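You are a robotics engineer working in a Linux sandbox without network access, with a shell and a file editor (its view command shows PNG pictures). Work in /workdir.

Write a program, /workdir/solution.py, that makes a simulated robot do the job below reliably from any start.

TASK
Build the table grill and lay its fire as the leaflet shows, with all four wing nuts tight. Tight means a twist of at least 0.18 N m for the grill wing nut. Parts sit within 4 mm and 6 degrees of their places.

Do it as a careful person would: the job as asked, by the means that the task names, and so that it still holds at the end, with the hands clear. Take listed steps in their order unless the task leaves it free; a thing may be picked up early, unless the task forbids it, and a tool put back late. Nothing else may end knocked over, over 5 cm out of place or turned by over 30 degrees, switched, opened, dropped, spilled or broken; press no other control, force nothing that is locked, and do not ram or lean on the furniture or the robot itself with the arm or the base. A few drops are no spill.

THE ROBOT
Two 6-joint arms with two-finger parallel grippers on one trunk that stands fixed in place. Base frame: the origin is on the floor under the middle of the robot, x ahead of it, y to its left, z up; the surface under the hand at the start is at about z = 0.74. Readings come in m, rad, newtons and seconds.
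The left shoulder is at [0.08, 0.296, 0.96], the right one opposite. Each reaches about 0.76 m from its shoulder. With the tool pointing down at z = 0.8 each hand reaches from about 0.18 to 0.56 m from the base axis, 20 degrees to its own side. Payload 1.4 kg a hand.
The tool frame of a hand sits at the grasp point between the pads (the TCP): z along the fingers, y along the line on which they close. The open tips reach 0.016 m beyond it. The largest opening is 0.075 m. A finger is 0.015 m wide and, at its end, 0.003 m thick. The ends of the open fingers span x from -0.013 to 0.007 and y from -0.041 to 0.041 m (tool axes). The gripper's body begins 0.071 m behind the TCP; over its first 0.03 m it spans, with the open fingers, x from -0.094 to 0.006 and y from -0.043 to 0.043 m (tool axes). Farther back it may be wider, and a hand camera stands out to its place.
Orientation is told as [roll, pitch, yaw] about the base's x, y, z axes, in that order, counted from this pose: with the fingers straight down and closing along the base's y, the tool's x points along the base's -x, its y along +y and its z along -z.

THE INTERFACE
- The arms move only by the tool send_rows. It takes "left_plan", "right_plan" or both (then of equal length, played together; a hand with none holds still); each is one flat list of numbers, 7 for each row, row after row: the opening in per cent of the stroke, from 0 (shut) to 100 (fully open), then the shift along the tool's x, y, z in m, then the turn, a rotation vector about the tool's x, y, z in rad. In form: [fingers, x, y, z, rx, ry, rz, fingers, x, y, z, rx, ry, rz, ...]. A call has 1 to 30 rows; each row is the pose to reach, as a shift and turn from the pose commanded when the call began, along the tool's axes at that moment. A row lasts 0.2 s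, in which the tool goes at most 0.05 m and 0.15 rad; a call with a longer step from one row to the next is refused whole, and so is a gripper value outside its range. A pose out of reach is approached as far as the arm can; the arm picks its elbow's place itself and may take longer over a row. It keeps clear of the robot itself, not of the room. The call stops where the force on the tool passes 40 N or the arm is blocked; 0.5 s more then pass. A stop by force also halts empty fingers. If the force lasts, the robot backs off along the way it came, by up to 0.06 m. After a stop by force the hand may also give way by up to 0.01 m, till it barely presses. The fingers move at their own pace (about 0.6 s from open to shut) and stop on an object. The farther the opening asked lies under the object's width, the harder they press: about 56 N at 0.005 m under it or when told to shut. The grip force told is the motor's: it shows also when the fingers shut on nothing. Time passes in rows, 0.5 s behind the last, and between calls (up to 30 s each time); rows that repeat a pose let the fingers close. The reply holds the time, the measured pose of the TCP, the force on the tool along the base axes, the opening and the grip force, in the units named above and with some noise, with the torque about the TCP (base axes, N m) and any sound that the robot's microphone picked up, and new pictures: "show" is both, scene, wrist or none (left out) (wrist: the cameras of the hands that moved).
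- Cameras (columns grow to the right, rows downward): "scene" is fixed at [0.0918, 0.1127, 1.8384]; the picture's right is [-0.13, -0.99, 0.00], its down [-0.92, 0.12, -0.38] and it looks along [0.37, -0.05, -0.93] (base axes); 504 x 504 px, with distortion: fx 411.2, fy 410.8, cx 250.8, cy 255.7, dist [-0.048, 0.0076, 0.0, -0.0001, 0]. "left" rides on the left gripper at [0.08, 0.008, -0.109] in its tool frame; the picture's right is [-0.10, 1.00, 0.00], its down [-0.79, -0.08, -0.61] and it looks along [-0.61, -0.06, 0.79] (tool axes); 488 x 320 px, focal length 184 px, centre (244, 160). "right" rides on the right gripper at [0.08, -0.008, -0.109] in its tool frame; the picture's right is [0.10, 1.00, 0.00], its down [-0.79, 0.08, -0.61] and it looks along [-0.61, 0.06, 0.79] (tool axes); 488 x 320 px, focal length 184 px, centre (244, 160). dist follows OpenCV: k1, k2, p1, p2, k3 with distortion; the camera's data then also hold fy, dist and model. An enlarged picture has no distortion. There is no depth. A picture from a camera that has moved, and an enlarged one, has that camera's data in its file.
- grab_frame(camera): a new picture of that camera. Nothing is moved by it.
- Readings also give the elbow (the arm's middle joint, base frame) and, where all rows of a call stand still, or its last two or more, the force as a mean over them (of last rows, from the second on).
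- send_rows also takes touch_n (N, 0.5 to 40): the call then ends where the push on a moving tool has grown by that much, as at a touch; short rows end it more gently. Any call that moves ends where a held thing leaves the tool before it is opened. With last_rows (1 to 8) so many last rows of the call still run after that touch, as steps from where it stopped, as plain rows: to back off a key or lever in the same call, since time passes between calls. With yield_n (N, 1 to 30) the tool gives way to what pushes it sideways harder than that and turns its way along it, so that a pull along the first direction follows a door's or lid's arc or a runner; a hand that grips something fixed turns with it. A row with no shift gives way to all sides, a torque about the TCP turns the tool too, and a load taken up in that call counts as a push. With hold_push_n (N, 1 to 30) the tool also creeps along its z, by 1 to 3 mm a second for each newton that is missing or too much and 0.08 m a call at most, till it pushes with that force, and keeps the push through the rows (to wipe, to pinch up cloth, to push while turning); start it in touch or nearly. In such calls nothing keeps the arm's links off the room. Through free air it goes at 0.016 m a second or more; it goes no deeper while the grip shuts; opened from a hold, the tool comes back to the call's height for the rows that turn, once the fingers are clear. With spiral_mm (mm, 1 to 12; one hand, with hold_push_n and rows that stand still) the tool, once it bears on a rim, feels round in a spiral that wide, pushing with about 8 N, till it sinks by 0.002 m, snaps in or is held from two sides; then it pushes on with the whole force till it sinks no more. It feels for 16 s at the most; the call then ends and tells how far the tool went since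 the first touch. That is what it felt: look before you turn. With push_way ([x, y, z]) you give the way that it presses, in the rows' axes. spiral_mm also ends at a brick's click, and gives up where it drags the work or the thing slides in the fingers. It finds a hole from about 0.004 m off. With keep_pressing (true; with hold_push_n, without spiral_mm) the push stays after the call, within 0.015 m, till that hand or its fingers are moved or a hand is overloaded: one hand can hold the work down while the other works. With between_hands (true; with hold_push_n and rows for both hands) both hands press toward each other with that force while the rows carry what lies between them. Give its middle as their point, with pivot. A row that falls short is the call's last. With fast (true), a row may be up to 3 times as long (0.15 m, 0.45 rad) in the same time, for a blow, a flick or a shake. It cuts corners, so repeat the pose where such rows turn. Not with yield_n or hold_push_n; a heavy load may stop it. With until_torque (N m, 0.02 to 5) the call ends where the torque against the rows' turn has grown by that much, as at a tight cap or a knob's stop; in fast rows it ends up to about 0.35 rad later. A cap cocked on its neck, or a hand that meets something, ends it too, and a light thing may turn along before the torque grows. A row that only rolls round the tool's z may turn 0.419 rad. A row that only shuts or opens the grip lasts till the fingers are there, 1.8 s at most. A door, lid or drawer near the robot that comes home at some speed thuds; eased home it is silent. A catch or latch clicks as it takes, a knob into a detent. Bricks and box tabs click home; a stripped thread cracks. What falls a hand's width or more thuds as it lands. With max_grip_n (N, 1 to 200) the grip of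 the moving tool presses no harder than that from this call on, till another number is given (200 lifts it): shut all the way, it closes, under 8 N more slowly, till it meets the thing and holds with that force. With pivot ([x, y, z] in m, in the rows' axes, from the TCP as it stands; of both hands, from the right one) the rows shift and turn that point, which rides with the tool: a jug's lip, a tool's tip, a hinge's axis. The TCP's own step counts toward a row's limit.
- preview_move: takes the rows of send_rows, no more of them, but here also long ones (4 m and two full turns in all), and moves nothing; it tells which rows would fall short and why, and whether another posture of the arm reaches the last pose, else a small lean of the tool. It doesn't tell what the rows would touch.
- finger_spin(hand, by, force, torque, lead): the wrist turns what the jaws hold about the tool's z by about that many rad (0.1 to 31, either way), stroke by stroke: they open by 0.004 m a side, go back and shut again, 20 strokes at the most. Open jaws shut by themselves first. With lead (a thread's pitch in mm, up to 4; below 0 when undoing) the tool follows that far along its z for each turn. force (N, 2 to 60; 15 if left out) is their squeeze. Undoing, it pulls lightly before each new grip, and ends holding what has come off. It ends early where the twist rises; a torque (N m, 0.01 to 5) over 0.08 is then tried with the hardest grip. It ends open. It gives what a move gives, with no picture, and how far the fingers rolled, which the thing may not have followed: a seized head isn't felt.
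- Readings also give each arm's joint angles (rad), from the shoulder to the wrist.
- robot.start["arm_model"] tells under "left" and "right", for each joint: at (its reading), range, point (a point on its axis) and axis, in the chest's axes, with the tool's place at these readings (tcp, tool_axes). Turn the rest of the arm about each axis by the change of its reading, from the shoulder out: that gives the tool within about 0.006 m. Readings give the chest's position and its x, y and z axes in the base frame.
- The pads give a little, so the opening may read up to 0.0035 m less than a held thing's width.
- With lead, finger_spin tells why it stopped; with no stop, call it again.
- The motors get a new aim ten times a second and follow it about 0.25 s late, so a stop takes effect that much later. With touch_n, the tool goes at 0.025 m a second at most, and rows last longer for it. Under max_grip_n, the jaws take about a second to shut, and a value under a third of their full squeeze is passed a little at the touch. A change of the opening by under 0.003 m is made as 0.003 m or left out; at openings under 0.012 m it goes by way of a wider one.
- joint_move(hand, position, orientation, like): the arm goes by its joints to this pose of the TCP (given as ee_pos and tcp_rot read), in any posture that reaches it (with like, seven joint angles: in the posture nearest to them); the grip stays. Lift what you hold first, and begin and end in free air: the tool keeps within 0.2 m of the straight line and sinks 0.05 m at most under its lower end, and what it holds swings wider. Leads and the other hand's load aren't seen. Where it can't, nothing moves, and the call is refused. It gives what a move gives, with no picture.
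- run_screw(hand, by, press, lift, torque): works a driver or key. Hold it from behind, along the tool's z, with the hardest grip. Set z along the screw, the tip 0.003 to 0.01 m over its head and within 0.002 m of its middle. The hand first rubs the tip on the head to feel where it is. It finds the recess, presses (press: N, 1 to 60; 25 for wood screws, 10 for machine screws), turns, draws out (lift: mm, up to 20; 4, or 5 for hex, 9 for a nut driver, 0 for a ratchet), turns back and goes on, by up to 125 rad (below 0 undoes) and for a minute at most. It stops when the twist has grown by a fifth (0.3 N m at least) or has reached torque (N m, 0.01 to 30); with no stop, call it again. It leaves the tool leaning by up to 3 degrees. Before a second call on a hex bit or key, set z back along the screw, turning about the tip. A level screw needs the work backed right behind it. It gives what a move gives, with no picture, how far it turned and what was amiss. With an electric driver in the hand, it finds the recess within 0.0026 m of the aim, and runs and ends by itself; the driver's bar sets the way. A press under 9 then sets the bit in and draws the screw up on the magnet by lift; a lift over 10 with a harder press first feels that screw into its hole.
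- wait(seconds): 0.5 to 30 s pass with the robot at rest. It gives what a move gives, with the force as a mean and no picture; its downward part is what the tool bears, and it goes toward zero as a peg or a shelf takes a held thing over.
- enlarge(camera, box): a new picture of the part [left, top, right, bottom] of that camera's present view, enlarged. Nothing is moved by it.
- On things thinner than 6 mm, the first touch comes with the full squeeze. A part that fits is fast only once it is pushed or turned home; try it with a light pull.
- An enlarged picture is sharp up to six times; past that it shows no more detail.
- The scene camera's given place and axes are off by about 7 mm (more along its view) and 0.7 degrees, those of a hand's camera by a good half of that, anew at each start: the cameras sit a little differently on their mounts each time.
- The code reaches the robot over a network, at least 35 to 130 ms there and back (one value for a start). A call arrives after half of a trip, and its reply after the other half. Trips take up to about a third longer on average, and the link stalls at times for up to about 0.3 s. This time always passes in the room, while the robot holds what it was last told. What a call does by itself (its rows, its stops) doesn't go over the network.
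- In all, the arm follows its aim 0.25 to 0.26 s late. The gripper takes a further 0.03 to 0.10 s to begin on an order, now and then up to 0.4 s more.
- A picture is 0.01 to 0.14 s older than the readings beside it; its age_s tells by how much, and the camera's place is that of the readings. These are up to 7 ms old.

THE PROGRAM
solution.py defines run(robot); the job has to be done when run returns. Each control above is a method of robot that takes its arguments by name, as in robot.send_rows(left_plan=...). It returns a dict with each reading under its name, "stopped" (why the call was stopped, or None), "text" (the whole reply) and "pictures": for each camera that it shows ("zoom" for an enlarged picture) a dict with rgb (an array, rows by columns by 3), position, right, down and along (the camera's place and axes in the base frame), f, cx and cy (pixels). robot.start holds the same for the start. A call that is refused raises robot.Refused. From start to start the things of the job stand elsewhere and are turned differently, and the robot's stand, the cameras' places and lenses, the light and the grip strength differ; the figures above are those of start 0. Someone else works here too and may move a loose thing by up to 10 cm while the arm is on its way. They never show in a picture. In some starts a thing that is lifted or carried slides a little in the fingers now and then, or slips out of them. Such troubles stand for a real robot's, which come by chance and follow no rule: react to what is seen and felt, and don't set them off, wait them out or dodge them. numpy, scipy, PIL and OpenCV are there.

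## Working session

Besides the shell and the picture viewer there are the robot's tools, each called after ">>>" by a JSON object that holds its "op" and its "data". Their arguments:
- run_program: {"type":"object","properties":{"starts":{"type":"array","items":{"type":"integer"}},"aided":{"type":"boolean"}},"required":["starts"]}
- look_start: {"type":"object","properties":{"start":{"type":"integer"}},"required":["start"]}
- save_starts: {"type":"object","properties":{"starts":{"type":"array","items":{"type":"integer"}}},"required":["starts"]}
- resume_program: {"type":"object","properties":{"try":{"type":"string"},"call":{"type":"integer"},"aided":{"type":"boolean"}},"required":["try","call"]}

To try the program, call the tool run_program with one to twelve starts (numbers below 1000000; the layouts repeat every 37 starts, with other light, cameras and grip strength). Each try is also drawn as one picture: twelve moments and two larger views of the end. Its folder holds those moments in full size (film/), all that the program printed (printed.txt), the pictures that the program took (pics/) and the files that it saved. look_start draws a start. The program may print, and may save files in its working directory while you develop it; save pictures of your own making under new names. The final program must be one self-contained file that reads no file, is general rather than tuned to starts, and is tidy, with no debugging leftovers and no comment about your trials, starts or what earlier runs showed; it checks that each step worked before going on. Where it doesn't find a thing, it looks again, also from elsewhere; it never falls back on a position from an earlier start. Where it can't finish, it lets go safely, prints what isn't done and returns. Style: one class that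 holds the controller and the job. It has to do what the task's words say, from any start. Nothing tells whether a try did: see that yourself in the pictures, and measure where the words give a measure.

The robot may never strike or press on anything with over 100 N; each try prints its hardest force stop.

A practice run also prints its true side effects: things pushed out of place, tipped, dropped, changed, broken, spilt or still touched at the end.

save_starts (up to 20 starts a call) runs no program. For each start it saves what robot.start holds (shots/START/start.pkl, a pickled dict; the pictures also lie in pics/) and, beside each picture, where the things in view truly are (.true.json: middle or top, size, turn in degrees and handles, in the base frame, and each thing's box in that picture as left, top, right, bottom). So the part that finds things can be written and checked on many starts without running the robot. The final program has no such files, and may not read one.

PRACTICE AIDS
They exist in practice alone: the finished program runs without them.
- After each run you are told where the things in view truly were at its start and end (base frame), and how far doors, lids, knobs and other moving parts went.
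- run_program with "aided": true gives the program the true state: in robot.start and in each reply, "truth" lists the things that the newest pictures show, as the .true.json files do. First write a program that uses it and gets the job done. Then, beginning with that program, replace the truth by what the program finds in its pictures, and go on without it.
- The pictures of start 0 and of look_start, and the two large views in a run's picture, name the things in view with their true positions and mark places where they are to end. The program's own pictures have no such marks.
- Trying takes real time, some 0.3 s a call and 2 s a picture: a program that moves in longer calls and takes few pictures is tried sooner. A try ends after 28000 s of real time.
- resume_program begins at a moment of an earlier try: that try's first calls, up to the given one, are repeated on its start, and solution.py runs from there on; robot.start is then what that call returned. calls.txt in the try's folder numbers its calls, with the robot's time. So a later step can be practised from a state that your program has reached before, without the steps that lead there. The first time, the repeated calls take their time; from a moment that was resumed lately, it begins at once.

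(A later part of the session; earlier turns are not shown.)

```bash
cd /workdir/src; cat 1_geometry.py 2_parts.py
```

```text
"""Builds the table grill and lays its fire.

Every part has a small solid model. The cameras find the parts by fitting the models' edges, and one Kalman
filter holds the parts' poses together with the errors of the arms and the cameras. Each part is then taken
with a grip that is free of collisions at both ends, steered over its seat by sight, set in and checked.
"""
from functools import cache
from itertools import islice, product
from types import SimpleNamespace as Bag

import cv2
import numpy as np
from scipy.linalg import block_diag
from scipy.spatial import ConvexHull
from scipy.spatial.transform import Rotation

MM = 0.001
PI = np.pi
TABLE = 0.74
UP = np.array([0.0, 0.0, 1.0])


# ---------------------------------------------------------------- poses

def pose(position=(0, 0, 0), turn=(0, 0, 0)):
    """A 4x4 pose from a position and a rotation vector or matrix."""
    T = np.eye(4)
    turn = np.asarray(turn, float)
    T[:3, :3] = turn if turn.ndim == 2 else cv2.Rodrigues(turn)[0]
    T[:3, 3] = position
    return T


def flat(x, y, z, yaw=0.0):
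    return pose((x, y, z), (0, 0, yaw))


def inv(T):
    return pose(-T[:3, :3].T @ T[:3, 3], T[:3, :3].T)


def apply(T, points):
    return np.asarray(points, float) @ T[:3, :3].T + T[:3, 3]


def rotvec(T):
    return Rotation.from_matrix(T[:3, :3]).as_rotvec()


def step(v):
    """The pose of a shift and turn given as six numbers."""
    return pose(v[:3], v[3:])


def unstep(T):
    return np.r_[T[:3, 3], rotvec(T)]


def carry(T):
    """The 6x6 matrix that turns a small step of a frame at T into the same step of the outer frame."""
    R = T[:3, :3]
    return np.block([[R, np.cross(T[:3, 3], R.T).T], [np.zeros((3, 3)), R]])


def raised(T, height):
    return flat(0, 0, height) @ T


def yaw_of(T):
    return float(np.arctan2(T[1, 0], T[0, 0]))


def wrap(angle, period=2 * PI):
    return (angle + period / 2) % period - period / 2


def norm(v):
    return np.linalg.norm(v, axis=-1)


def spread_of(shift, turn):
    """Six standard deviations from shifts in mm and turns in mrad, each one number or three."""
    return np.r_[np.broadcast_to(shift, 3), np.broadcast_to(turn, 3)] * MM


# ---------------------------------------------------------------- solids

def prism(outline, low, high, axis=2):
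    """Corners (mm) of a convex outline drawn out along an axis."""
    outline = np.asarray(outline, float)
    return np.vstack([np.insert(outline, axis, end, axis=1) for end in (low, high)])


def block(x, y, z):
    """Corners of a box; a single number stands for the span from minus to plus that."""
    x, y, z = [(-s, s) if np.isscalar(s) else s for s in (x, y, z)]
    return prism([(a, b) for a in x for b in y], *z)


def ring(radius, centre=(0, 0), sides=16):
    angles = np.arange(sides) * 2 * PI / sides
    return np.c_[np.cos(angles), np.sin(angles)] * radius + centre


def mirrored(solids, *axes):
    for axis in axes:
        solids = solids + [s * np.where(np.arange(3) == axis, -1, 1) for s in solids]
    return solids


def walls(half_x, half_y, thick, z, centre=(0, 0)):
    """Four walls round a rectangle with these inner half sizes."""
    sides = mirrored([block((half_x, half_x + thick), half_y + thick, z)], 0)
    sides += mirrored([block(half_x, (half_y, half_y + thick), z)], 1)
    return [s + (*centre, 0) for s in sides]


def depth_in(planes, points):
    """How deep each point lies in a union of convex solids (negative outside)."""
    return -(np.tensordot(points, planes[..., :3], (1, 2)) + planes[..., 3]).max(2).min(1)


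def shape(solids, holes=(), spacing=1.5):
    """Half-spaces, points along the real edges and inner points of a union of convex solids.

    A hole is (x, y, z, radius): a circle drawn on a face that looks up.
    """
    faces, edges = [], []
    for corners in solids:
        hull = ConvexHull(corners * MM)
        faces.append(np.unique(hull.equations.round(7), axis=0))
        for i, neighbours in enumerate(hull.neighbors):
            for k, j in enumerate(neighbours):
                first, second = hull.equations[i, :3], hull.equations[j, :3]
                if i < j and first @ second < 0.9999:
                    edges.append((*hull.points[np.delete(hull.simplices[i], k)], first, second))
    most = max(len(f) for f in faces)
    planes = np.array([f[np.arange(most) % len(f)] for f in faces])
    solid_edges = len(edges)
    for x, y, z, radius in holes:
        rim = np.insert(ring(radius, (x, y)), 2, z, axis=1) * MM
        for a, b in zip(rim, np.roll(rim, 1, 0)):
            inward = np.array([x, y, z]) * MM - (a + b) / 2
            edges.append((a, b, UP, inward / norm(inward)))
    start, end, first, second = np.array(edges).transpose(1, 0, 2)
    length = norm(end - start)
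    count = np.maximum(1, (length / (spacing * MM)).round()).astype(int)
    edge = np.repeat(np.arange(len(edges)), count)
    along = np.concatenate([(np.arange(n) + 0.5) / n for n in count])
    points = start[edge] + along[:, None] * (end - start)[edge]
    tangent, first, second = ((end - start) / length[:, None])[edge], first[edge], second[edge]
    # Where solids adjoin, an edge that has matter on half or all of its round is a seam.
    side = np.cross(tangent, first)
    filled = sum(depth_in(planes, points + 0.0002 * (np.cos(a) * first + np.sin(a) * side)) > 0
                 for a in (np.arange(8) + 0.5) * PI / 4)
    soft = (first * second).sum(1) > 0.8
    alone = depth_in(planes, points + 0.0002 * (first + second)) < 0
    keep = (edge >= solid_edges) | (alone & (soft | (filled != 4)))
    corners = np.vstack(solids) * MM
    low, high = corners.min(0), corners.max(0)
    inner = np.random.default_rng(0).uniform(low, high, (3000, 3))
    inner = inner[depth_in(planes, inner) > 0]
    cloud = points[np.unique((points / 0.003).round(), axis=0, return_index=True)[1]]
    return Bag(planes=planes, points=points[keep], tangent=tangent[keep], first=first[keep], second=second[keep],
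               soft=soft[keep], span=(length / count)[edge][keep], low=low, high=high, cloud=cloud,
               solids=[s * MM for s in solids], box=block(*zip(low, high)), inner=inner[:40])


def clearance(body, points, far=0.03):
    """How far the nearest of the points (in the body's frame) lies outside the body, at most far."""
    near = points[((points > body.low - far) & (points < body.high + far)).all(1)]
    return min(far, -depth_in(body.planes, near).max()) if len(near) else far


def hidden(body, eye, points, margin=-0.00015):
    """Which points the body, grown by the margin, hides from the eye (all in its frame)."""
    rays = (points - eye).astype(np.float32)
    result = np.zeros(len(points), bool)
    with np.errstate(divide="ignore", invalid="ignore"):
        ends = np.sort([(body.low - 0.004 - eye) / rays, (body.high + 0.004 - eye) / rays], axis=0)
        near = np.flatnonzero(ends[0].max(1) < np.minimum(ends[1].min(1), 1))
        if not len(near):
            return result
        rate = np.tensordot(body.planes[..., :3].astype(np.float32), rays[near], (2, 1))
        meet = (margin - body.planes[..., 3] - body.planes[..., :3] @ eye)[..., None].astype(np.float32) / rate
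    enter = np.where(rate < 0, meet, 0).max(1)
    leave = np.where(rate >= 0, meet, 1).min(1)
    result[near] = (enter < np.minimum(leave, 1)).any(0)
    return result
# ---------------------------------------------------------------- the parts (mm, origin at the middle of the foot)

CORNERS = [(100, 55), (100, -55), (-100, 55), (-100, -55)]
PLATE = ([block(120, 75, (2, 6))] + walls(76.8, 41.8, 2.4, (6, 10.2))
         + mirrored(walls(8.6, 8.6, 2.7, (6, 24), CORNERS[0]), 0, 1))
PAN_RIMS = [[(70 + r, 0), *ring(r, (70, 35), 12)[:4], (0, 35 + r)] for r in (5, 3.5)]
PAN = [block(73.5, 38.5, (0, 2))] + mirrored(
    [prism([rim[k + i] for rim in PAN_RIMS for i in (0, 1)], 0, 16) for k in range(5)], 0, 1)
LEG = [block(8, 8, (0, 62)), np.r_[prism(ring(3), 62, 89), prism(ring(2), 89, 90)]]
STUD_TIP = (0, 0, 0.088)
POCKETS = mirrored([block((31.5, 34.5), (50, 54), (20, 45)), block((55.5, 58.5), (50, 54), (20, 45)),
                    block((31.5, 58.5), (54, 57), (20, 45))], 0)
BOWL = (walls(82, 47, 3, (0, 45)) + mirrored([block(82, (39, 47), (0, 3))], 1)
        + mirrored([block((85, 115), 68, (42, 45))], 0) + POCKETS)
HANDLE = [block(11, 70, (0, 14))]
NUT = [prism(ring(8), 0, 10)] + mirrored([prism([(5, 1), (8, 1), (17, 8), (17, 18), (9, 18), (5, 10)], -2, 2, 1)], 0)
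GRATE = (mirrored([block((76, 80), 45.5, (0, 5))], 0) + mirrored([block(76, (41.5, 45.5), (0, 5))], 1)
         + [block(76, (y - 3.4, y + 3.4), (0, 5)) for y in range(-33, 34, 11)]
         + mirrored([block((x - 1.25, x + 1.25), (12, 28.4), (5, 15)) for x in (17.2, 34.8, 69.5)], 0, 1))
LOG = [prism(ring(16, (0, 13.86), 6), -25, 25, 1)]
LIGHTER = [np.r_[prism(ring(9, sides=24), 2.4, 27.6), prism(ring(8, sides=24), 0, 30)]]
RACK = ([prism(ring(1.5, (k * 9.8, 6.3), 12), -49.5, 49.5, 1) for k in range(-8, 9)]
        + mirrored([block(80, (42.4, 45.6), (0, 4.6))], 1)
        + mirrored([prism(ring(2.5, (68.4, 34.3), 12), -19, 19, 1)], 0)
        + mirrored([prism(ring(2.5, (68.4, 22), 12), 6.3, 31.3)], 0, 1))
SHIELD = ([prism([(s * x, z) for s in (1, -1) for x, z in ((70, 20), (70, 62), (55, 78))], -1.5, 1.5, 1)]
          + mirrored([block((35, 55), 1.5, (0, 20))], 0))
LEG_STAND = [block(88, 17.5, (0, 24))]
SHIELD_STAND = [block(65, 17.5, (0, 24))]
LEAFLET = [prism([(15 * k + x, 25.6 * k + z) for k in (strip, strip + 1) for x, z in ((0, 2), (3, 0))], -209, 209, 1)
           for strip in range(10)]
TRUNK = [block((60, 166), 430, (z, z + 12)) for z in range(800, 872, 12)]

# Colours as log(R/G), log(G/B), log(G), less those of the table top: the mean, then the scatter.
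STEEL = (-0.17, -0.22, 0.7), (0.1, 0.14, 0.8)
IRON = (-0.15, -0.25, -0.8), (0.12, 0.16, 0.7)
PAPER = (-0.14, -0.14, 0.6), (0.1, 0.14, 0.8)
RED = (0.6, -0.18, -0.5), (0.25, 0.2, 1.0)
BEECH = (0.09, 0.16, 0.1), (0.09, 0.14, 0.7)
WOOL = (0.0, 0.22, 0.2), (0.08, 0.14, 0.7)
BRASS = (0.15, 0.7, -0.3), (0.2, 0.35, 1.2)


def kind(solids, colour, period=PI, holes=(), spacing=1.5, bars=None, load=None, **more):
    """A kind of thing; it looks the same when turned by the period about its z. A stand is known by its load.

    Bars is a box that holds a row of like edges, which count less since one is easily taken for the next.
    """
    body = looks = shape(solids, holes, spacing)
    if bars is not None:
        body.span[((body.points > bars.min(0) * MM) & (body.points < bars.max(0) * MM)).all(1)] *= 0.15
    if load:
        loaded = [solid + place for place in load[2] for solid in load[1]]
        looks, inner = shape(solids + loaded), shape(loaded).inner
        looks.inner = inner[inner[:, 2] > body.high[2]]
    handling = {"play": 1.2, "push": 9, "squeeze": 200, "lean": 0, "presses": [], **more}
    return Bag(body=body, looks=looks, colour=np.array(colour), period=period, load=load, **handling)


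# Seats are places on the foot plate. Lead is how far over its seat a part first meets what guides it, play how
# well it is lined up there, and push how much deeper it is then aimed. Presses are points to draw it along by.
# A grip is the point between the pads, the angle of the line they close on, the width there and a cost.
KINDS = {
    "trunk": kind(TRUNK, IRON, spacing=8),
    "plate": kind(PLATE, STEEL),
    "leaflet": kind(LEAFLET, PAPER, 2 * PI, spacing=4),
    "leg stand": kind(LEG_STAND, IRON, load=("leg", LEG, [(x, 0, 4) for x in (-66, -22, 22, 66)])),
    "shield stand": kind(SHIELD_STAND, IRON, load=("shield", SHIELD, [(0, 0, 4)])),
    "pan": kind(PAN, STEEL, seats=[(0, 0, 6)], lead=4.2, presses=[(x, 0, 2) for x in (0, 30, -30)],
                grips=[(x, y, 12, PI / 2, 1.5, abs(x) / 60) for x in (0, 30, -30, 55, -55) for y in (39.25, -39.25)]
                + [(x, 0, 12, 0, 1.5, 1) for x in (74.25, -74.25)]),
    "leg": kind(LEG, IRON, PI / 2, seats=[(*corner, 6) for corner in CORNERS], lead=18, play=0.6,
                presses=[(0, 0, 40)],
                grips=[(0, 0, z, angle, 16, abs(z - 44) / 40) for angle in (0, PI / 2) for z in (44, 53)]),
    "bowl": kind(BOWL, RED, 2 * PI, [(*corner, 45, 4) for corner in CORNERS], seats=[(0, 0, 26)], lead=28, push=20,
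                 lean=3, presses=[(x, y, 45) for x in (95, -95) for y in (0, 35, -35)],
                 grips=[(x, y, 28, PI / 2, 3, abs(x) / 30) for x in (0, 18, -18, 40, -40, 65, -65)
                        for y in (48.5, -48.5)]),
    "handle": kind(HANDLE, BEECH, PI, [(0, y, 14, 3.8) for y in (55, -55)], seats=[(100, 0, 71), (-100, 0, 71)],
                   lead=25, play=0.9, presses=[(0, y, 14) for y in (0, 30, -30)],
                   grips=[(0, y, 9, 0, 22, abs(y) / 40) for y in (0, 22, -22)]),
    "nut": kind(NUT, BRASS, PI, [(0, 0, 10, 3.3)], 1.0, seats=[(*corner, 85) for corner in CORNERS], lead=11, play=0.6,
                presses=[(0, 0, 10)], grips=[(0, 0, 8, PI / 2, 16, 0), (0, 0, 12, 0, 34, 0.8)]),
    "grate": kind(GRATE, IRON, bars=block(75, 43, (-1, 5.1)), seats=[(0, 0, 29)], lead=42, play=0.9, push=6,
                  presses=[(x, y, 5) for x in (0, 52, -52) for y in (0, 36, -36)],
                  grips=[(x, y, 12.3, 0, 37, abs(x) / 25) for x in (0, 52.15, -52.15) for y in (18, -18)]),
    "log": kind(LOG, IRON, seats=[(x, 0, 34) for x in (0, 52, -52)], lead=10, squeeze=25,
                presses=[(0, y, 27.7) for y in (0, 12, -12)], grips=[(0, 0, 15, PI / 2, 50, 0), (0, 0, 13, 0, 32, 2)]),
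    "lighter": kind(LIGHTER, WOOL, PI / 12, spacing=1.0, seats=[(26, 0, 34), (-26, 0, 34)], lead=20, squeeze=20,
                    presses=[(0, 0, 30)], grips=[(0, 0, 24, angle, 18, 0) for angle in np.arange(12) * PI / 12]),
    "rack": kind(RACK, STEEL, seats=[(0, 0, 66.2)], lead=5, presses=[(x, 0, 7.8) for x in (0, 29.4, -29.4)],
                 grips=[(x, y, 18, *way) for x in (68.4, -68.4)
                        for y, *way in ((0, PI / 2, 49, 0), (22, 0, 5, 0.5), (-22, 0, 5, 0.5))]),
    "shield": kind(SHIELD, IRON, seats=[(0, 52, 51)], lead=20, play=0.6, lean=4,
                   grips=[(x, 0, 62, PI / 2, 3, abs(x) / 40) for x in (0, 25, -25, 48, -48)]),
}
ORDER = ["pan", "leg", "bowl", "handle", "nut", "grate", "log", "lighter", "rack", "shield"]
THREAD = 0.006  # how far over its seat a nut meets the thread, whose pitch is 1 mm
TURNS = 38  # rad from there till it is tight
NUT_GRIP = (0, 0, 0.0105)
TIGHT = 0.38  # N m as read, with the wrist's friction


def turns_of(name, place):
    """A pose in all the turns about its z that come to the same for a kind of part; a nut may have any."""
    return [place @ flat(0, 0, 0, turn) for turn in np.arange(0, 6.2, PI / 12 if name == "nut" else KINDS[name].period)]


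@cache
def rests_of(name):
    """The different poses in which a kind of part can lie on the table, the upright one first."""
    body = KINDS[name].body
    centre = body.cloud.mean(0)
    hull = ConvexHull(np.vstack(body.solids))
    ways = np.random.default_rng(0).normal(size=(2000, 3))
    depths = -(hull.equations[:, :3] @ centre + hull.equations[:, 3])
    shares = np.bincount((ways @ hull.equations[:, :3].T / depths).argmax(1), minlength=len(depths)) / len(ways)
    found = {}
    for face, depth, share in zip(hull.equations, depths, shares):
        found.setdefault(round(depth / 0.001), [0, face, depth])[0] += share
    rests = [] if name == "shield" else [np.eye(4)]
    for share, face, depth in sorted(found.values(), key=lambda rest: -rest[0])[:3]:
        if share > 0.12 and abs(depth - centre[2]) > 0.001:
            rests.append(pose(UP * depth, Rotation.align_vectors([-UP], [face[:3]])[0].as_matrix()) @ pose(-centre))
    return rests
```

```bash
cd /workdir/src; cat 3_vision.py
```

```text
# ---------------------------------------------------------------- fitting a model to a picture

PITCH = 0.5  # pixels between the samples across an edge
SEEN = 0.5  # the score from which a fit is believed


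def view_of(tiles):
    """One view from enlarged pictures of a camera that stood still, with its lens and its told pose."""
    f = max(tile["f"] for tile in tiles)
    boxes = np.array([(np.array([(0, 0), t["rgb"].shape[1::-1]]) - (t["cx"], t["cy"])) * f / t["f"] for t in tiles])
    corner = boxes[:, 0].min(0)
    size = (boxes[:, 1].max(0) - corner).round().astype(int)
    rgb = np.zeros((size[1], size[0], 3), np.uint8)
    for tile, box in zip(tiles, boxes):
        scale = f / tile["f"]
        move = np.c_[np.eye(2) * scale, box[0] - corner + (scale - 1) / 2]
        cv2.warpAffine(tile["rgb"], move, size.tolist(), rgb, cv2.INTER_LINEAR, cv2.BORDER_TRANSPARENT)
    return Bag(rgb=cv2.GaussianBlur(rgb.astype(np.float32), (0, 0), 0.7), f=f, size=size, centre=-corner - 0.5,
               told=told_pose(tiles[0]), faint=0.035)


def told_pose(picture):
    axes = Rotation.from_matrix(np.c_[picture["right"], picture["down"], picture["along"]])
    return pose(picture["position"], axes.as_matrix())


def halved(view):
    rgb = cv2.pyrDown(view.rgb)
    return Bag(rgb=rgb, f=view.f / 2, size=np.array(rgb.shape[1::-1]), centre=view.centre / 2, faint=view.faint)


def project(view, points):
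    """Pixels of points given in the camera's frame."""
    return view.centre + view.f * points[..., :2] / np.maximum(points[..., 2:], 1e-4)


def unscreened(points, screens):
    """Which points (camera frame) none of the screens, each (body, pose, margin), hides."""
    free = np.ones(len(points), bool)
    for body, place, margin in screens:
        back = inv(place)
        free[free] = ~hidden(body, back[:3, 3], apply(back, points[free]), margin)
    return free


def visible_edges(view, body, T, screens=(), gap=4.0):
    """Edge points of a body at T (camera frame) that show, about gap pixels apart."""
    towards = inv(T)[:3, 3] - body.points
    front = [(towards * n).sum(1) > 0 for n in (body.first, body.second)]
    points = apply(T, body.points)
    pixels = project(view, points)
    run = project(view, points + body.tangent @ T[:3, :3].T * body.span[:, None]) - pixels
    keep = np.where(body.soft, front[0] != front[1], front[0] | front[1]) & (points[:, 2] > 0.02)
    index = np.flatnonzero(keep & ((pixels > 3) & (pixels < view.size - 4)).all(1))
    index = index[np.diff(np.cumsum(norm(run[index])) // gap, prepend=-1) > 0]
    return index[unscreened(points[index], [(body, T, -0.00015), *screens])]


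def edge_profiles(view, points, tangent, T, reach):
    """Edge strength across each edge point, and the pixels it moves for a step of T."""
    seen = apply(T, points)
    pixels = project(view, seen)
    along = project(view, seen + 1e-4 * tangent @ T[:3, :3].T) - pixels
    along /= norm(along)[:, None] + 1e-12
    across = along[:, ::-1] * (-1, 1)
    half = int(reach / PITCH) + 1
    offsets = np.arange(-half, half + 1) * PITCH
    colour = 0
    for shift in (-1.5, 0, 1.5):
        at = ((pixels + shift * along)[:, None] + offsets[:, None] * across[:, None]).astype(np.float32)
        colour = colour + cv2.remap(view.rgb, at, None, cv2.INTER_CUBIC, borderMode=cv2.BORDER_REPLICATE) / 3
    slope = (colour[:, 2:] - colour[:, :-2]) / (2 * PITCH)
    colour = cv2.blur(colour, (9, 1))[:, 1:-1] + 10
    level = norm(colour)
    shade = (slope * colour).sum(2) / level
    tint = np.maximum((slope ** 2).sum(2) - shade ** 2, 0)
    strength = np.sqrt(shade ** 2 + 9 * tint) / (cv2.dilate(level, np.ones((1, 13))) + 20)
    push = np.c_[across, -(across * seen[:, :2]).sum(1) / seen[:, 2]] * view.f / seen[:, 2:] @ T[:3, :3]
    return strength / view.faint, np.c_[push, np.cross(points, push)]


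def peaks_of(strength):
    """Offsets (pixels) and merits (0 to 1) of the edges along each profile."""
    before, here, after = strength[:, :-2], strength[:, 1:-1], strength[:, 2:]
    bend = np.minimum(before + after - 2 * here, -1e-9)
    offset = np.arange(here.shape[1]) - here.shape[1] // 2 + np.clip((before - after) / (2 * bend), -1, 1)
    return offset * PITCH, np.where((here >= before) & (here > after), here ** 2 / (here ** 2 + 1), 0)


def refine(peaks, slope, guess, widths):
    """Refine a step, in units of which 1 is likely, so that the edge points lie on edges."""
    offset, merit = peaks
    rows = np.arange(len(slope))
    for width in widths:
        fit = merit * np.exp(-0.5 * ((offset - (slope @ guess)[:, None]) / width) ** 2)
        best = fit.argmax(1)
        weight = fit[rows, best] * 0.15
        information = slope.T @ (slope * weight[:, None]) + np.eye(len(guess))
        guess = np.linalg.solve(information, slope.T @ (weight * offset[rows, best]))
    return guess, fit[rows, best], information


def coarse_step(view, points, tangent, T, spread):
    """Search the three ways in which the likely steps move the picture most."""
    pick = np.linspace(0, len(points) - 1, min(len(points), 260)).astype(int)
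    points, tangent = points[pick], tangent[pick]
    slope = edge_profiles(view, points, tangent, T, 1)[1] @ spread
    _, sizes, ways = np.linalg.svd(slope / np.sqrt(len(slope)), full_matrices=False)
    for _ in range(4):
        if np.prod(np.maximum(sizes[:3], 1)) > 300:
            view, sizes = halved(view), sizes / 2
    strength, slope = edge_profiles(view, points, tangent, T, min(4.5 * norm(sizes) + 4, 120))
    peaks, slope = peaks_of(strength), slope @ spread
    merit = cv2.GaussianBlur(cv2.dilate(peaks[1].astype(np.float32), np.ones((1, 5))), (0, 0), 2, sigmaY=1e-3)
    axes = [np.linspace(-3, 3, 2 * int(2.5 * s) + 1) if s > 0.4 else [0.0] for s in np.minimum(sizes[:3], 20)]
    grid = np.stack(np.meshgrid(*axes, indexing="ij"), -1).reshape(-1, 3)
    grid = (grid[norm(grid) <= 3.3] @ ways[:3]).astype(np.float32)
    scores = np.zeros(len(grid), np.float32)
    for row, move in zip(merit, (slope / PITCH).astype(np.float32)):
        scores += row.take((grid @ move + len(row) / 2).astype(np.int32), mode="clip")
    scores = scores / len(merit) - 0.004 * norm(grid) ** 2
    found = []
    for _ in range(min(8, len(grid))):
        guess = grid[scores.argmax()]
        scores[norm((grid - guess) @ ways.T * sizes) < 2.5] = -1
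        guess, fit, _ = refine(peaks, slope, guess, (3, 2.5, 2, 2, 1.5, 1.5, 1.2, 1.2))
        found.append((fit.mean() - 0.004 * guess @ guess, guess))
    return max(found, key=lambda pair: pair[0])[1]


def align(view, items, start, spread, screens=(), gap=4.0):
    """Move a frame (given in the camera's) till the edges of the items in it match the picture.

    Items are (body, pose in the frame); spread (6 x 6) maps unit normal numbers to likely steps of the frame.
    """
    T, moved = start, np.zeros(6)
    for widths in (None, (2.5, 2, 1.5, 1.5, 1.2, 1.2), (1.2, 1, 0.8, 0.8, 0.8)):
        points, tangent = [], []
        for i, (body, place) in enumerate(items):
            others = [(b, T @ p, -0.00015) for j, (b, p) in enumerate(items) if j != i]
            index = visible_edges(view, body, T @ place, [*others, *screens], gap)
            points.append(apply(place, body.points[index]))
            tangent.append(body.tangent[index] @ place[:3, :3].T)
        points, tangent = np.vstack(points), np.vstack(tangent)
        if len(points) < 12:
            return Bag(T=start, score=0.0, points=points[:0], fits=points[:0, 0], moved=moved * 0)
        if widths is None:
            moved = coarse_step(view, points, tangent, T, spread)
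        else:
            strength, slope = edge_profiles(view, points, tangent, T, 7)
            (offset, merit), slope = peaks_of(strength), slope @ spread
            moved, fits, information = refine((offset + (slope @ moved)[:, None], merit), slope, moved, widths)
        T = start @ step(spread @ moved)
    return Bag(T=T, score=float(fits.mean()), points=points, fits=fits, moved=moved, information=information)


# ---------------------------------------------------------------- finding things on the table

WORK_AREA = np.array([(0.13, -0.62), (0.84, 0.74)])
SWEEP = [(0.56, y) for y in (0.2, -0.05, -0.32)] + [(0.3, y) for y in (-0.35, -0.08, 0.2, 0.48)] + [(0.56, 0.48)]


def tint_of(rgb):
    level = np.log(np.maximum(rgb, 0) + 4)
    return np.stack([level[..., 0] - level[..., 1], level[..., 1] - level[..., 2], level[..., 1]], -1)


def layer(view, eye, picture, z, area, cell):
    """The picture as it falls on a level plane, with rows along x and columns along y."""
    lens = np.array([[view.f, 0, view.centre[0]], [0, view.f, view.centre[1]], [0, 0, 1]])
    plane = np.array([[0, cell, area[0, 0]], [cell, 0, area[0, 1]], [0, 0, z], [0, 0, 1]])
    size = ((area[1] - area[0]) / cell).astype(int)[::-1]
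    return cv2.warpPerspective(picture, lens @ inv(eye)[:3] @ plane, size.tolist(),
                               flags=cv2.INTER_LINEAR | cv2.WARP_INVERSE_MAP, borderValue=(np.nan,) * 3)


def table_tint(view, eye):
    tints = tint_of(layer(view, eye, view.rgb, TABLE, np.array([(0.25, -0.5), (0.65, 0.6)]), 0.004))
    tints = tints[np.isfinite(tints[..., 0])]
    return np.median(tints, 0) if len(tints) else np.zeros(3)


def likeness(tints, colour):
    """How well tints, less that of the table, agree with a colour (0 to 1)."""
    return np.nan_to_num(np.exp(-0.5 * (((tints - colour[0]) / colour[1]) ** 2).sum(-1))).astype(np.float32)


def edge_field(tints):
    """Edges as complex numbers: the angle is twice that of the edge, the size up to 1."""
    tints = tints * np.float32((2, 2, 1))
    slope = cv2.Sobel(tints, -1, 0, 1, scale=0.125) + 1j * cv2.Sobel(tints, -1, 1, 0, scale=0.125)
    slope = np.nan_to_num(slope)
    square, power = -(slope ** 2).sum(2), (abs(slope) ** 2).sum(2)
    real, imaginary, power = [cv2.GaussianBlur(m, (0, 0), 0.6) for m in (square.real, square.imag, power)]
    return ((real + 1j * imaginary) / (power + 0.06 ** 2)).astype(np.complex64)


def outline(view, points):
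    return cv2.convexHull(project(view, points).clip(-1e4, 1e4).astype(np.int32))


def covered(view, screens):
    """The pixels that the screens cover."""
    mask = np.zeros(view.rgb.shape[:2], np.uint8)
    for body, place, _ in screens:
        for corners in body.solids:
            seen = apply(place, corners)
            if seen[:, 2].min() > 0.01:
                cv2.fillConvexPoly(mask, outline(view, seen), 1)
    return cv2.dilate(mask, np.ones((5, 5))) > 0


def likely_spots(view, eye, name, rest, area, mask, count):
    """Poses at which a kind of thing, lying in its rest pose on the table, agrees best with the view."""
    body = KINDS[name].looks
    radius = norm(apply(rest, body.box)[:, :2]).max()
    cell = max(0.002, radius / 45)
    above = Bag(f=1000.0, centre=np.zeros(2) + 500, size=np.zeros(2) + 1000)
    index = visible_edges(above, body, pose((0, 0, 1), (PI, 0, 0)) @ rest, gap=2)
    index = index[abs(body.tangent[index] @ rest[2, :3]) < 0.3]
    index = np.random.default_rng(0).permutation(index)[:70]
    edges, tangent = apply(rest, body.points[index]), body.tangent[index] @ rest[:3, :3].T
    inner = apply(rest, body.inner[:24])
    bounds = area + np.array([[-1], [1]]) * (radius + 2 * cell)
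    pixels = cell * view.f / norm(eye[:3, 3] - (*area.mean(0), TABLE))
    tints = tint_of(cv2.GaussianBlur(view.rgb, (0, 0), 0.35 * pixels)) - table_tint(view, eye)
    tints[mask] = np.nan
    levels = [(points[:, 2] / (2 * cell)).round().astype(int) for points in (edges, inner)]
    fields = {k: edge_field(layer(view, eye, tints, TABLE + 2 * cell * k, bounds, cell)) for k in set(levels[0])}
    alike = likeness(tints, KINDS[name].colour)
    colours = {k: np.nan_to_num(layer(view, eye, alike, TABLE + 2 * cell * k, bounds, cell)) for k in set(levels[1])}
    rows, columns = ((area[1] - area[0]) / cell).astype(int)

    def window(picture, point):
        i, j = ((point[:2] + area[0] - bounds[0]) / cell).round().astype(int)
        return picture[i:i + rows, j:j + columns]

    period = KINDS[name].period if rest[2, 2] > 0.99 else 2 * PI
    yaws = np.linspace(-period / 2, period / 2, int(period * radius / (1.8 * cell)) + 1, endpoint=False)
    best, best_yaw = np.full((rows, columns), -1, np.float32), np.zeros((rows, columns), np.float32)
    for yaw in yaws[abs(yaws) < 0.6] if name == "leaflet" else yaws:
        turn = flat(0, 0, 0, yaw)
        phases = np.exp(-2j * (np.arctan2(tangent[:, 1], tangent[:, 0]) + yaw)).astype(np.complex64)
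        edge = sum(window(fields[k], p) * phase for k, p, phase in zip(levels[0], apply(turn, edges), phases)).real
        colour = sum(window(colours[k], p) for k, p in zip(levels[1], apply(turn, inner)))
        score = edge / len(edges) * (0.25 + colour / len(inner))
        best_yaw[score > best] = yaw
        best = np.maximum(best, score)
    spots, near = [], int(max(0.008, radius / 6) / cell)
    for _ in range(count):
        i, j = np.unravel_index(best.argmax(), best.shape)
        if best[i, j] > 0.08:
            spots.append(flat(*(area[0] + cell * np.array((i, j))), TABLE, best_yaw[i, j]) @ rest)
        best[max(i - near, 0):i + near + 1, max(j - near, 0):j + near + 1] = -1
    return spots


def contrast(view, eye, name, T, mask):
    """How much more the colour of a kind shows on its outline at T (camera frame) than round it."""
    this, wood = KINDS[name], table_tint(view, eye)
    corners = outline(view, apply(T, np.vstack(this.looks.solids)))[:, 0].astype(float)
    rim = np.vstack([corners + (np.roll(corners, 1, 0) - corners) * share for share in (0.25, 0.5, 0.75)])
    outward = rim - corners.mean(0)
    rim += outward / (norm(outward)[:, None] + 1e-9) * (2 + 0.005 * view.f / T[2, 3])
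    shares = []
    for pixels in (project(view, apply(T, this.looks.inner)), rim):
        u, v = pixels[((pixels >= 0) & (pixels < view.size - 1)).all(1)].round().astype(int).T
        alike = likeness(tint_of(view.rgb[v, u]) - wood, this.colour)[~mask[v, u]]
        shares.append(alike.sum() / max(len(alike), 0.7 * len(pixels)))
    return shares[0] - 0.7 * shares[1]


def recognise(view, eye, name, screens, area=WORK_AREA, rest=np.eye(4), count=6):
    """Merits and poses of the places where the view may show a kind of thing; screens are the known things."""
    mask, found = covered(view, screens), []
    spots = likely_spots(view, eye, name, rest, area, mask, count)
    if name == "bowl":
        spots = [spot @ flat(0, 0, 0, yaw) for spot in spots[:2] for yaw in (0, PI)]
    for spot in spots:
        spread = carry(inv(rest)) @ np.diag(spread_of((4, 4, 1.5), (5, 5, 50 if name == "plate" else 100)))
        fit = align(view, [(KINDS[name].looks, np.eye(4))], inv(eye) @ spot, spread, screens)
        found.append((fit.score * (0.5 + contrast(view, eye, name, fit.T, mask)), eye @ fit.T))
    return sorted(found, key=lambda pair: -pair[0])
```

```bash
cd /workdir/src; cat 4_arm.py; cat 6_find.py
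```

```text
# ---------------------------------------------------------------- arm and hand

# Joint angles count from the posture with the upper arm upright and the fingers down.
AXES = np.eye(3)[[2, 1, 1, 1, 0, 2]]
LINKS = np.array([(20, 0, 41), (0, 0, 264), (245, 0, 60), (0, 0, -74), (0, 0, 0), (-44, 0, -166.3)]) * MM
LIMITS = np.array([(-2.58, -1.53, -1.05, -3.1, -1.53, -2.06), (2.58, 2.06, 1.48, -0.035, 1.53, 2.06)])
DOWN = pose(turn=(0, PI, 0))
FRICTION = np.array([5, 14, 10, 9, 11, 7.5]) * MM  # rad by which a moving joint trails its aim
LANDING = 0.0025  # rad by which that varies
# What the joint readings miss (rad): offset, sag for each N m, a slowly changing rest, and rattle.
JOINT_ERRORS = np.array([[30] * 6, [5, 5, 5, 20, 20, 20], [4.5] * 6, [0.8] * 6]) * MM
STROKE = 0.075
HOVER = 0.045
LEAN = 0.09
PRESS = 0.028  # how far under a part's top the fingers are aimed to draw it along
PAD = np.array([1.2, 0, 11]) * MM  # the point between the pads that grips, in the tool's frame
JAWS = PAD + np.array([(0, 20, 0), (0, -20, 0), (0, 0, -20)]) * MM

# Sections of a finger: z, back and front x, inner and outer distance from the pad's face.
SECTIONS = [[(x, y, z) for x in (back, 7) for y in (inner, outer)] for z, back, inner, outer in (
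    (16, -4, 0, 2.8), (-10.8, -25.7, 0, 7.7), (-45, -56.6, 3, 21), (-71, -94, 3, 28))]
FINGER = [np.array(a + b, float) for a, b in zip(SECTIONS, SECTIONS[1:])]
FINGER_ENDS = prism([(x, y) for x in (-4, 7) for y in (-2.8, 2.8)], 16, 16) * MM
FINGERS = [shape([solid * (1, side, 1) for solid in FINGER], spacing=3) for side in (1, -1)]
PALM = shape([block((-94, 8), 44, (-135, -71)), block((-85, -3), 40, (-210, -135)),
              block((8, 104), 24, (-135, -94))], spacing=20)
HOUSING = shape([block((-94, 8), 44, (-135, -71))], spacing=20)
LIMB = shape([block((-50, 310), 42, 50)], spacing=50)


def finger_tip(side):
    """The end of a finger, of which only the outline is looked for."""
    body = shape([solid * (1, side, 1) for solid in FINGER[:2]], spacing=1)
    height = body.points[:, 2]
    keep = (height > -0.036) & ((abs(body.tangent[:, 2]) > 0.3) | (height > 0.0155))
    for field in ("points", "tangent", "first", "second", "soft", "span"):
        setattr(body, field, getattr(body, field)[keep])
    body.soft[:] = True
    return body


FINGER_TIPS = [finger_tip(1), finger_tip(-1)]


def finger_places(width):
    return [flat(0, side * width / 2, 0) for side in (1, -1)]


def chain(q):
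    """The tool's pose and the joints' points and axes, from the arm's foot."""
    T, points, axes = np.eye(4), [], []
    for angle, axis, link in zip(q, AXES, LINKS):
        points.append(T[:3, 3])
        axes.append(T[:3, :3] @ axis)
        T = T @ pose(turn=axis * angle) @ pose(link)
    return T @ DOWN, np.array(points), np.array(axes)


def joints_for(T):
    """Joint angles for one or many tool poses given from the arm's foot; not numbers where out of reach."""
    R = T[..., :3, :3] @ DOWN[:3, :3]
    x, y, z = np.moveaxis(T[..., :3, 3] - R @ LINKS[5], -1, 0)
    swing = np.arctan2(y, x)
    cos, sin = np.cos(swing)[..., None], np.sin(swing)[..., None]
    ahead, aside = cos * R[..., 0, :] + sin * R[..., 1, :], cos * R[..., 1, :] - sin * R[..., 0, :]
    pitch = np.arctan2(ahead[..., 2], R[..., 2, 2])
    out = np.hypot(x, y) - LINKS[0, 0] - LINKS[3, 2] * np.sin(pitch)
    up = z - LINKS[0, 2] - LINKS[3, 2] * np.cos(pitch)
    upper, fore = norm(LINKS[1:3])
    with np.errstate(invalid="ignore"):
        bend = np.arccos((out ** 2 + up ** 2 - upper ** 2 - fore ** 2) / (2 * upper * fore))
    shoulder = np.arctan2(out, up) - np.arctan2(fore * np.sin(bend), upper + fore * np.cos(bend))
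    elbow = bend - np.arctan2(LINKS[2, 0], LINKS[2, 2])
    return np.stack([swing, shoulder, elbow, pitch - shoulder - elbow, -np.arcsin(aside[..., 2].clip(-1, 1)),
                     np.arctan2(aside[..., 0], aside[..., 1])], -1)


def leeway(q):
    """How far one or many postures are from the nearest joint limit."""
    return np.nan_to_num(np.minimum(q - LIMITS[0], LIMITS[1] - q).min(-1), nan=-1)


def error_weights(q):
    """How much each of the joint errors counts in a posture; sag goes by the torque of the arm's weight."""
    tool, points, axes = chain(q)
    masses = [(1.2, points[1:3].mean(0)), (1.0, points[2:4].mean(0)), (0.4, points[4]), (0.35, points[5]),
              (0.7, apply(tool, (-0.03, 0, -0.09)))]
    weights = np.ones((4, 6))
    for j in range(6):
        moment = sum(mass * (centre - points[j]) for mass, centre in masses[max(j - 1, 0):])
        weights[1, j] = 9.8 * np.cross(UP, moment) @ axes[j]
    return weights


def tool_pose(position, yaw=0.0, tilt=0.0):
    """A tool pointing down, turned by the yaw, with the fingers tilted away from its camera's side."""
    return flat(*position, yaw) @ pose(turn=(0, -tilt, 0)) @ DOWN


@cache
def grips_of(name):
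    """All tool poses that take and that then hold a kind of part (in its frame), with the widths and the costs.

    A thin part may be taken with the tool leaning across it, since the pads square it up.
    """
    this, grips = KINDS[name], []
    for *point, angle, width, cost in this.grips:
        for side, tilt in product((PI / 2, -PI / 2), np.radians(np.arange(-60, 61, 7.5))):
            hold = tool_pose(np.array(point) * MM, angle + side, tilt)
            for lean in LEAN * np.arange(-this.lean, this.lean + 1):
                grips.append((hold @ pose(turn=(lean, 0, 0)) @ pose(-PAD), hold @ pose(-PAD), width * MM,
                              cost + 8 * abs(lean)))
    return [np.array(column) for column in zip(*grips)]


def pressing(point, way, lean, roll):
    """The tool's pose with the shut fingers' ends on a point, leaning so that they point a way over the table."""
    turn = pose(turn=lean * np.array([np.sin(way), -np.cos(way), 0])) @ tool_pose((0, 0, 0), way + roll)
    ends = apply(turn, FINGER_ENDS)
    return pose(point - ends[ends[:, 2] < ends[:, 2].min() + 0.0005].mean(0)) @ turn


def between(start, end, shares):
    """Poses on the straight way from one pose to another."""
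    turn = rotvec(inv(start) @ end)
    return np.array([pose(start[:3, 3] + share * (end - start)[:3, 3], (start @ pose(turn=share * turn))[:3, :3])
                     for share in shares])


def row_lengths(postures, shift, turn):
    """How many rows of this shift and turn each step of a path takes."""
    tools = [chain(q)[0] for q in postures]
    steps = np.array([unstep(inv(a) @ b) for a, b in zip(tools, tools[1:])])
    return np.maximum(norm(steps[:, :3]) / shift, norm(steps[:, 3:]) / turn)


def resampled(postures, lengths, marks):
    """The postures at these marks along a path whose steps have the given lengths."""
    return np.array([np.interp(marks, np.r_[0, np.cumsum(lengths)], joint) for joint in np.transpose(postures)]).T


def fine(postures, size=0.08):
    """The same path in steps of at most this many rad."""
    lengths = abs(np.diff(postures, axis=0)).max(1) / size + 1e-9
    marks = np.r_[0, np.cumsum(lengths)]
    return resampled(postures, lengths, np.union1d(marks, np.arange(0, marks[-1])))


def paced(postures, speed):
    """A posture for each row along a path, with a soft start and a soft end."""
    postures = fine(postures)
    lengths = row_lengths(postures, 0.04 * speed, 0.125 * speed) + 1e-9
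    count = int(lengths.sum() + 2.5) if lengths.sum() > 0.33 else 1
    rows = np.arange(count)
    shares = np.cumsum(np.minimum(1, np.minimum((rows + 1) / 2, (count - rows) / 3)))
    return resampled(postures, lengths, shares / shares[-1] * lengths.sum())


def hand_clearance(tool, width, cloud, load=None, far=0.02):
    """How far the hand, with its load (body, pose in the tool), stays from the cloud and the table."""
    points = apply(inv(tool), cloud)
    points = points[norm(points) < 0.25]
    folded = np.c_[points[:, 0], abs(points[:, 1]) - width / 2, points[:, 2]]
    corners = [*(np.vstack(FINGERS[i].solids) + (0, side * width / 2, 0) for i, side in enumerate((1, -1))),
               *PALM.solids]
    room = min(clearance(FINGERS[0], folded, far), clearance(PALM, points, far + 0.004) - 0.004)
    if load:
        room = min(room, clearance(load[0], apply(inv(load[1]), points), far))
        corners.append(apply(load[1], load[0].box))
    return min(room, apply(tool, np.vstack(corners))[:, 2].min() - TABLE)
    # ------------------------------------------------------------ finding the things

    def all(self, name):
        return [thing for thing in self.things if thing.kind == name]

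    def missing(self):
        """How many things of each kind are not known at present, the big ones first."""
        names = "plate, leaflet, bowl, pan, rack, grate, leg stand, shield stand, handle, log, lighter, nut".split(", ")
        names += [KINDS[stand].load[0] for stand in ("leg stand", "shield stand") if self.all(stand)]
        counts = {name: len(getattr(KINDS[name], "seats", [0])) - len(self.all(name)) for name in names}
        return {name: count for name, count in counts.items() if count > 0}

    def forget(self, thing):
        """Give up a thing that is not where it was thought to be; the search begins there."""
        if thing.parent in self.all(f"{thing.kind} stand") and len(self.group(thing.parent)) > len(self.all(thing.kind)):
            thing = thing.parent
        self.clues.insert(0, self.where(thing)[:3, 3])
        self.things = [other for other in self.things if other is not thing and other.parent is not thing]
        for arm in self.arms:
            if arm.held is thing:
                arm.held, arm.bias = None, arm.empty_bias

    def distance(self, point):
        """How far a point is from the nearer arm's foot."""
        return min(norm(point[:2] - arm.foot[:2, 3]) for arm in self.arms)

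    def adopt(self, view, name, place, rest):
        """Enter a thing that a view shows at this place, with its load if it is a stand."""
        upright = place @ inv(rest)
        thing = self.add_thing(name, None, flat(*upright[:2, 3], TABLE, yaw_of(upright)) @ rest, np.zeros(6))
        self.doubt(thing, spread_of((12, 12, 0.2), (2, 2, 60)), inv(rest))
        if KINDS[name].load:
            load, _, places = KINDS[name].load
            for spot in places:
                self.add_thing(load, thing, pose(np.array(spot) * MM), spread_of((0.6, 0.6, 0.2), (10, 10, 20)))
        self.measure(view, thing, least=0.2)
        self.sites.append(upright[:2, 3])
        if name == "plate":
            self.plate = thing

    def gather(self, view, names, least, area=WORK_AREA, fallen=False):
        """Enter those missing things of these kinds that a view shows; with fallen, however they lie."""
        for name in names:
            if name not in self.missing():
                continue
            eye, screens = self.where(view.camera), self.screens(view.camera)
            rests = rests_of(name) if fallen and name in ORDER else [np.eye(4)]
            count = 2 * self.missing()[name] + 4
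            found = [(*find, rest) for rest in rests for find in recognise(view, eye, name, screens, area, rest, count)]
            for merit, place, rest in sorted(found, key=lambda find: -find[0]):
                taken = [self.where(twin) for twin in self.all(name) + self.phantoms if twin.kind == name]
                apart = all(norm((other - place)[:2, 3]) > 0.025 for other in taken)
                near = name == "leaflet" or self.distance(place[:3, 3]) < 0.7 + KINDS[name].body.high[:2].max()
                if merit > least and apart and near and name in self.missing():
                    self.adopt(view, name, place, rest)

    def survey(self, names, fallen=False):
        """Look for things with the scene camera."""
        self.park(*self.arms)
        lens = self.robot.start["pictures"]["scene"]
        corners = np.vstack([block(*WORK_AREA.T, (TABLE, TABLE + 0.05)), (0.85, 0, 1.0)])
        self.gather(self.picture_of(self.scene, corners, zoom=2.9 * 411 / lens["f"]), names, 0.5, fallen=fallen)

    def viewpoints(self, arm, target, distance):
        """Tool poses from which the hand's camera sees a point past the fingers, with their costs, the best first."""
        heading = np.arctan2(*(target - arm.foot[:3, 3])[1::-1])
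        sighted = arm.mount[:3, 3] + distance * np.array([-0.29, 0, 0.957])
        tools = np.array([tool_pose(target, heading + yaw, tilt) @ pose(-sighted)
                          for yaw in np.arange(-1.75, 1.8, 0.25) for tilt in np.arange(-0.3, 0.8, 0.15)])
        room = leeway(self.posture(arm, tools))
        slant = np.arccos((((tools @ arm.mount)[:, 2, 3] - target[2]) / distance).clip(-1, 1))
        costs = slant ** 2 + 3 * (0.25 - room).clip(0)
        cloud = self.cloud(arm.held)
        load = arm.held and (arm.held.body, arm.held.place)
        return ((costs[i], tools[i]) for i in np.argsort(costs)[:120]
                if room[i] > 0.05 and hand_clearance(tools[i], STROKE, cloud, load, 0.04) > 0.03)

    def visit(self, target, distance):
        """Bring the free hand's camera that is best placed for it over a point. Gives its arm, if one gets there."""
        choices = [(*found, arm) for arm in self.arms if not arm.held
                   for found in islice(self.viewpoints(arm, target, distance), 1)]
        if not choices:
            return None
        _, tool, arm = min(choices, key=lambda choice: choice[0])
        arm.opening = STROKE
        self.travel(arm, tool)
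        return arm

    def scan(self, spot, names=(), least=0.6, fallen=False):
        """Check the things round a spot of the table with a hand's camera, and look for missing ones there."""
        arm = self.visit(np.r_[spot[:2], TABLE], 0.3)
        if not arm:
            return
        view = self.picture(arm.camera, ((0, 0), (488, 240)), 1.9)
        near = [thing for thing in self.things if thing.parent is None and thing.kind != "trunk"
                and norm(thing.place[:2, 3] - spot[:2]) < 0.2]
        for thing in near:
            fit = self.measure(view, thing, least=0.55, wide=thing.kind in ORDER)
            if thing.kind in ORDER and fit.score < 0.35 and len(fit.points) > 20:
                self.forget(thing)
                names = [*names, thing.kind]
        area = np.clip(spot[:2] + np.array([[-0.18], [0.18]]), *WORK_AREA)
        self.gather(view, names, least, area, fallen)
        self.gather(view, set(names) & {"leaflet"}, least)

    def search(self, names, fallen=False, sweeps=(0.6,)):
        """Look for the missing things of these kinds: where they were, from above, then all over the table."""
        def done():
            return not set(names) & set(self.missing())

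        clues = self.clues[:2]
        for spot in clues:
            if not done():
                self.scan(spot, names, 0.6, fallen)
        if clues and not done():
            self.survey(names, fallen)
        for least in sweeps:
            for spot in [*clues, *SWEEP]:
                if not done():
                    self.scan(np.array(spot), names, least, fallen)
        self.clues = []

    def find_plate(self):
        """Find the foot plate again, with all that stands on it, after it has been shifted."""
        place = self.where(self.plate)
        arm = self.visit(place[:3, 3], 0.32)
        view = self.picture_of(arm.camera if arm else self.scene, self.corners(self.plate), 0.12)
        screens = self.screens(view.camera, self.group(self.plate))
        area = place[:2, 3] + np.array([[-0.13], [0.13]])
        spots = [spot for _, spot in recognise(view, self.where(view.camera), "plate", screens, area)]
        for spot in [*spots, place]:
            yaw = yaw_of(place) + wrap(yaw_of(spot) - yaw_of(place), PI)
            self.put(self.plate, None, flat(*spot[:2, 3], TABLE, yaw), spread_of((5, 5, 0.2), (2, 2, 40)))
            if self.measure(view, self.plate, least=0.55).score > 0.55:
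                return
        raise RuntimeError("the foot plate is not found again")

    def calibrate(self, arm):
        """Learn where the fingers are in the camera's view, then the arm's errors from views of the foot plate."""
        self.travel(arm, tool_pose((0.3, 0.33 * arm.side, 0.89), 0, -0.25))
        for opening in (STROKE, 0.025, 0.05):
            self.set_fingers(arm, opening)
            view = self.picture(arm.camera, ((164, 105), (324, 210)), 3)
            view.faint = 0.14
            self.measure(view, arm.tool, list(zip(FINGER_TIPS, finger_places(arm.width))), 0.3)
        done = []
        for distance in (0.30, 0.25, 0.22):
            tools = [tool for _, tool in islice(self.viewpoints(arm, self.where(self.plate)[:3, 3], distance), 40)]
            if tools:
                done.append(max(tools, key=lambda tool: min([norm(rotvec(inv(tool) @ t)) for t in done], default=0)))
                self.travel(arm, done[-1])
                if self.look(arm.camera, self.plate, margin=0.05 / len(done)).score < SEEN:
                    self.find_plate()

    def best_of(self, view, thing, places, spread):
        """Measure a thing from that one of these places from which it fits a view best; if none does, it stays."""
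        before, fits = (thing.place, self.cov.copy()), []
        self.doubt(thing, spread)
        for thing.place in places:
            fits.append(self.fit(view, thing, [(thing.body, np.eye(4))], self.screens(view.camera, [thing])))
        most = max(len(fit.points) for fit in fits)
        thing.place = places[np.argmax([fit.score * min(len(fit.points), 0.5 * most) for fit in fits])]
        fit = self.measure(view, thing)
        if fit.score < SEEN:
            thing.place, self.cov = before
        return fit
```

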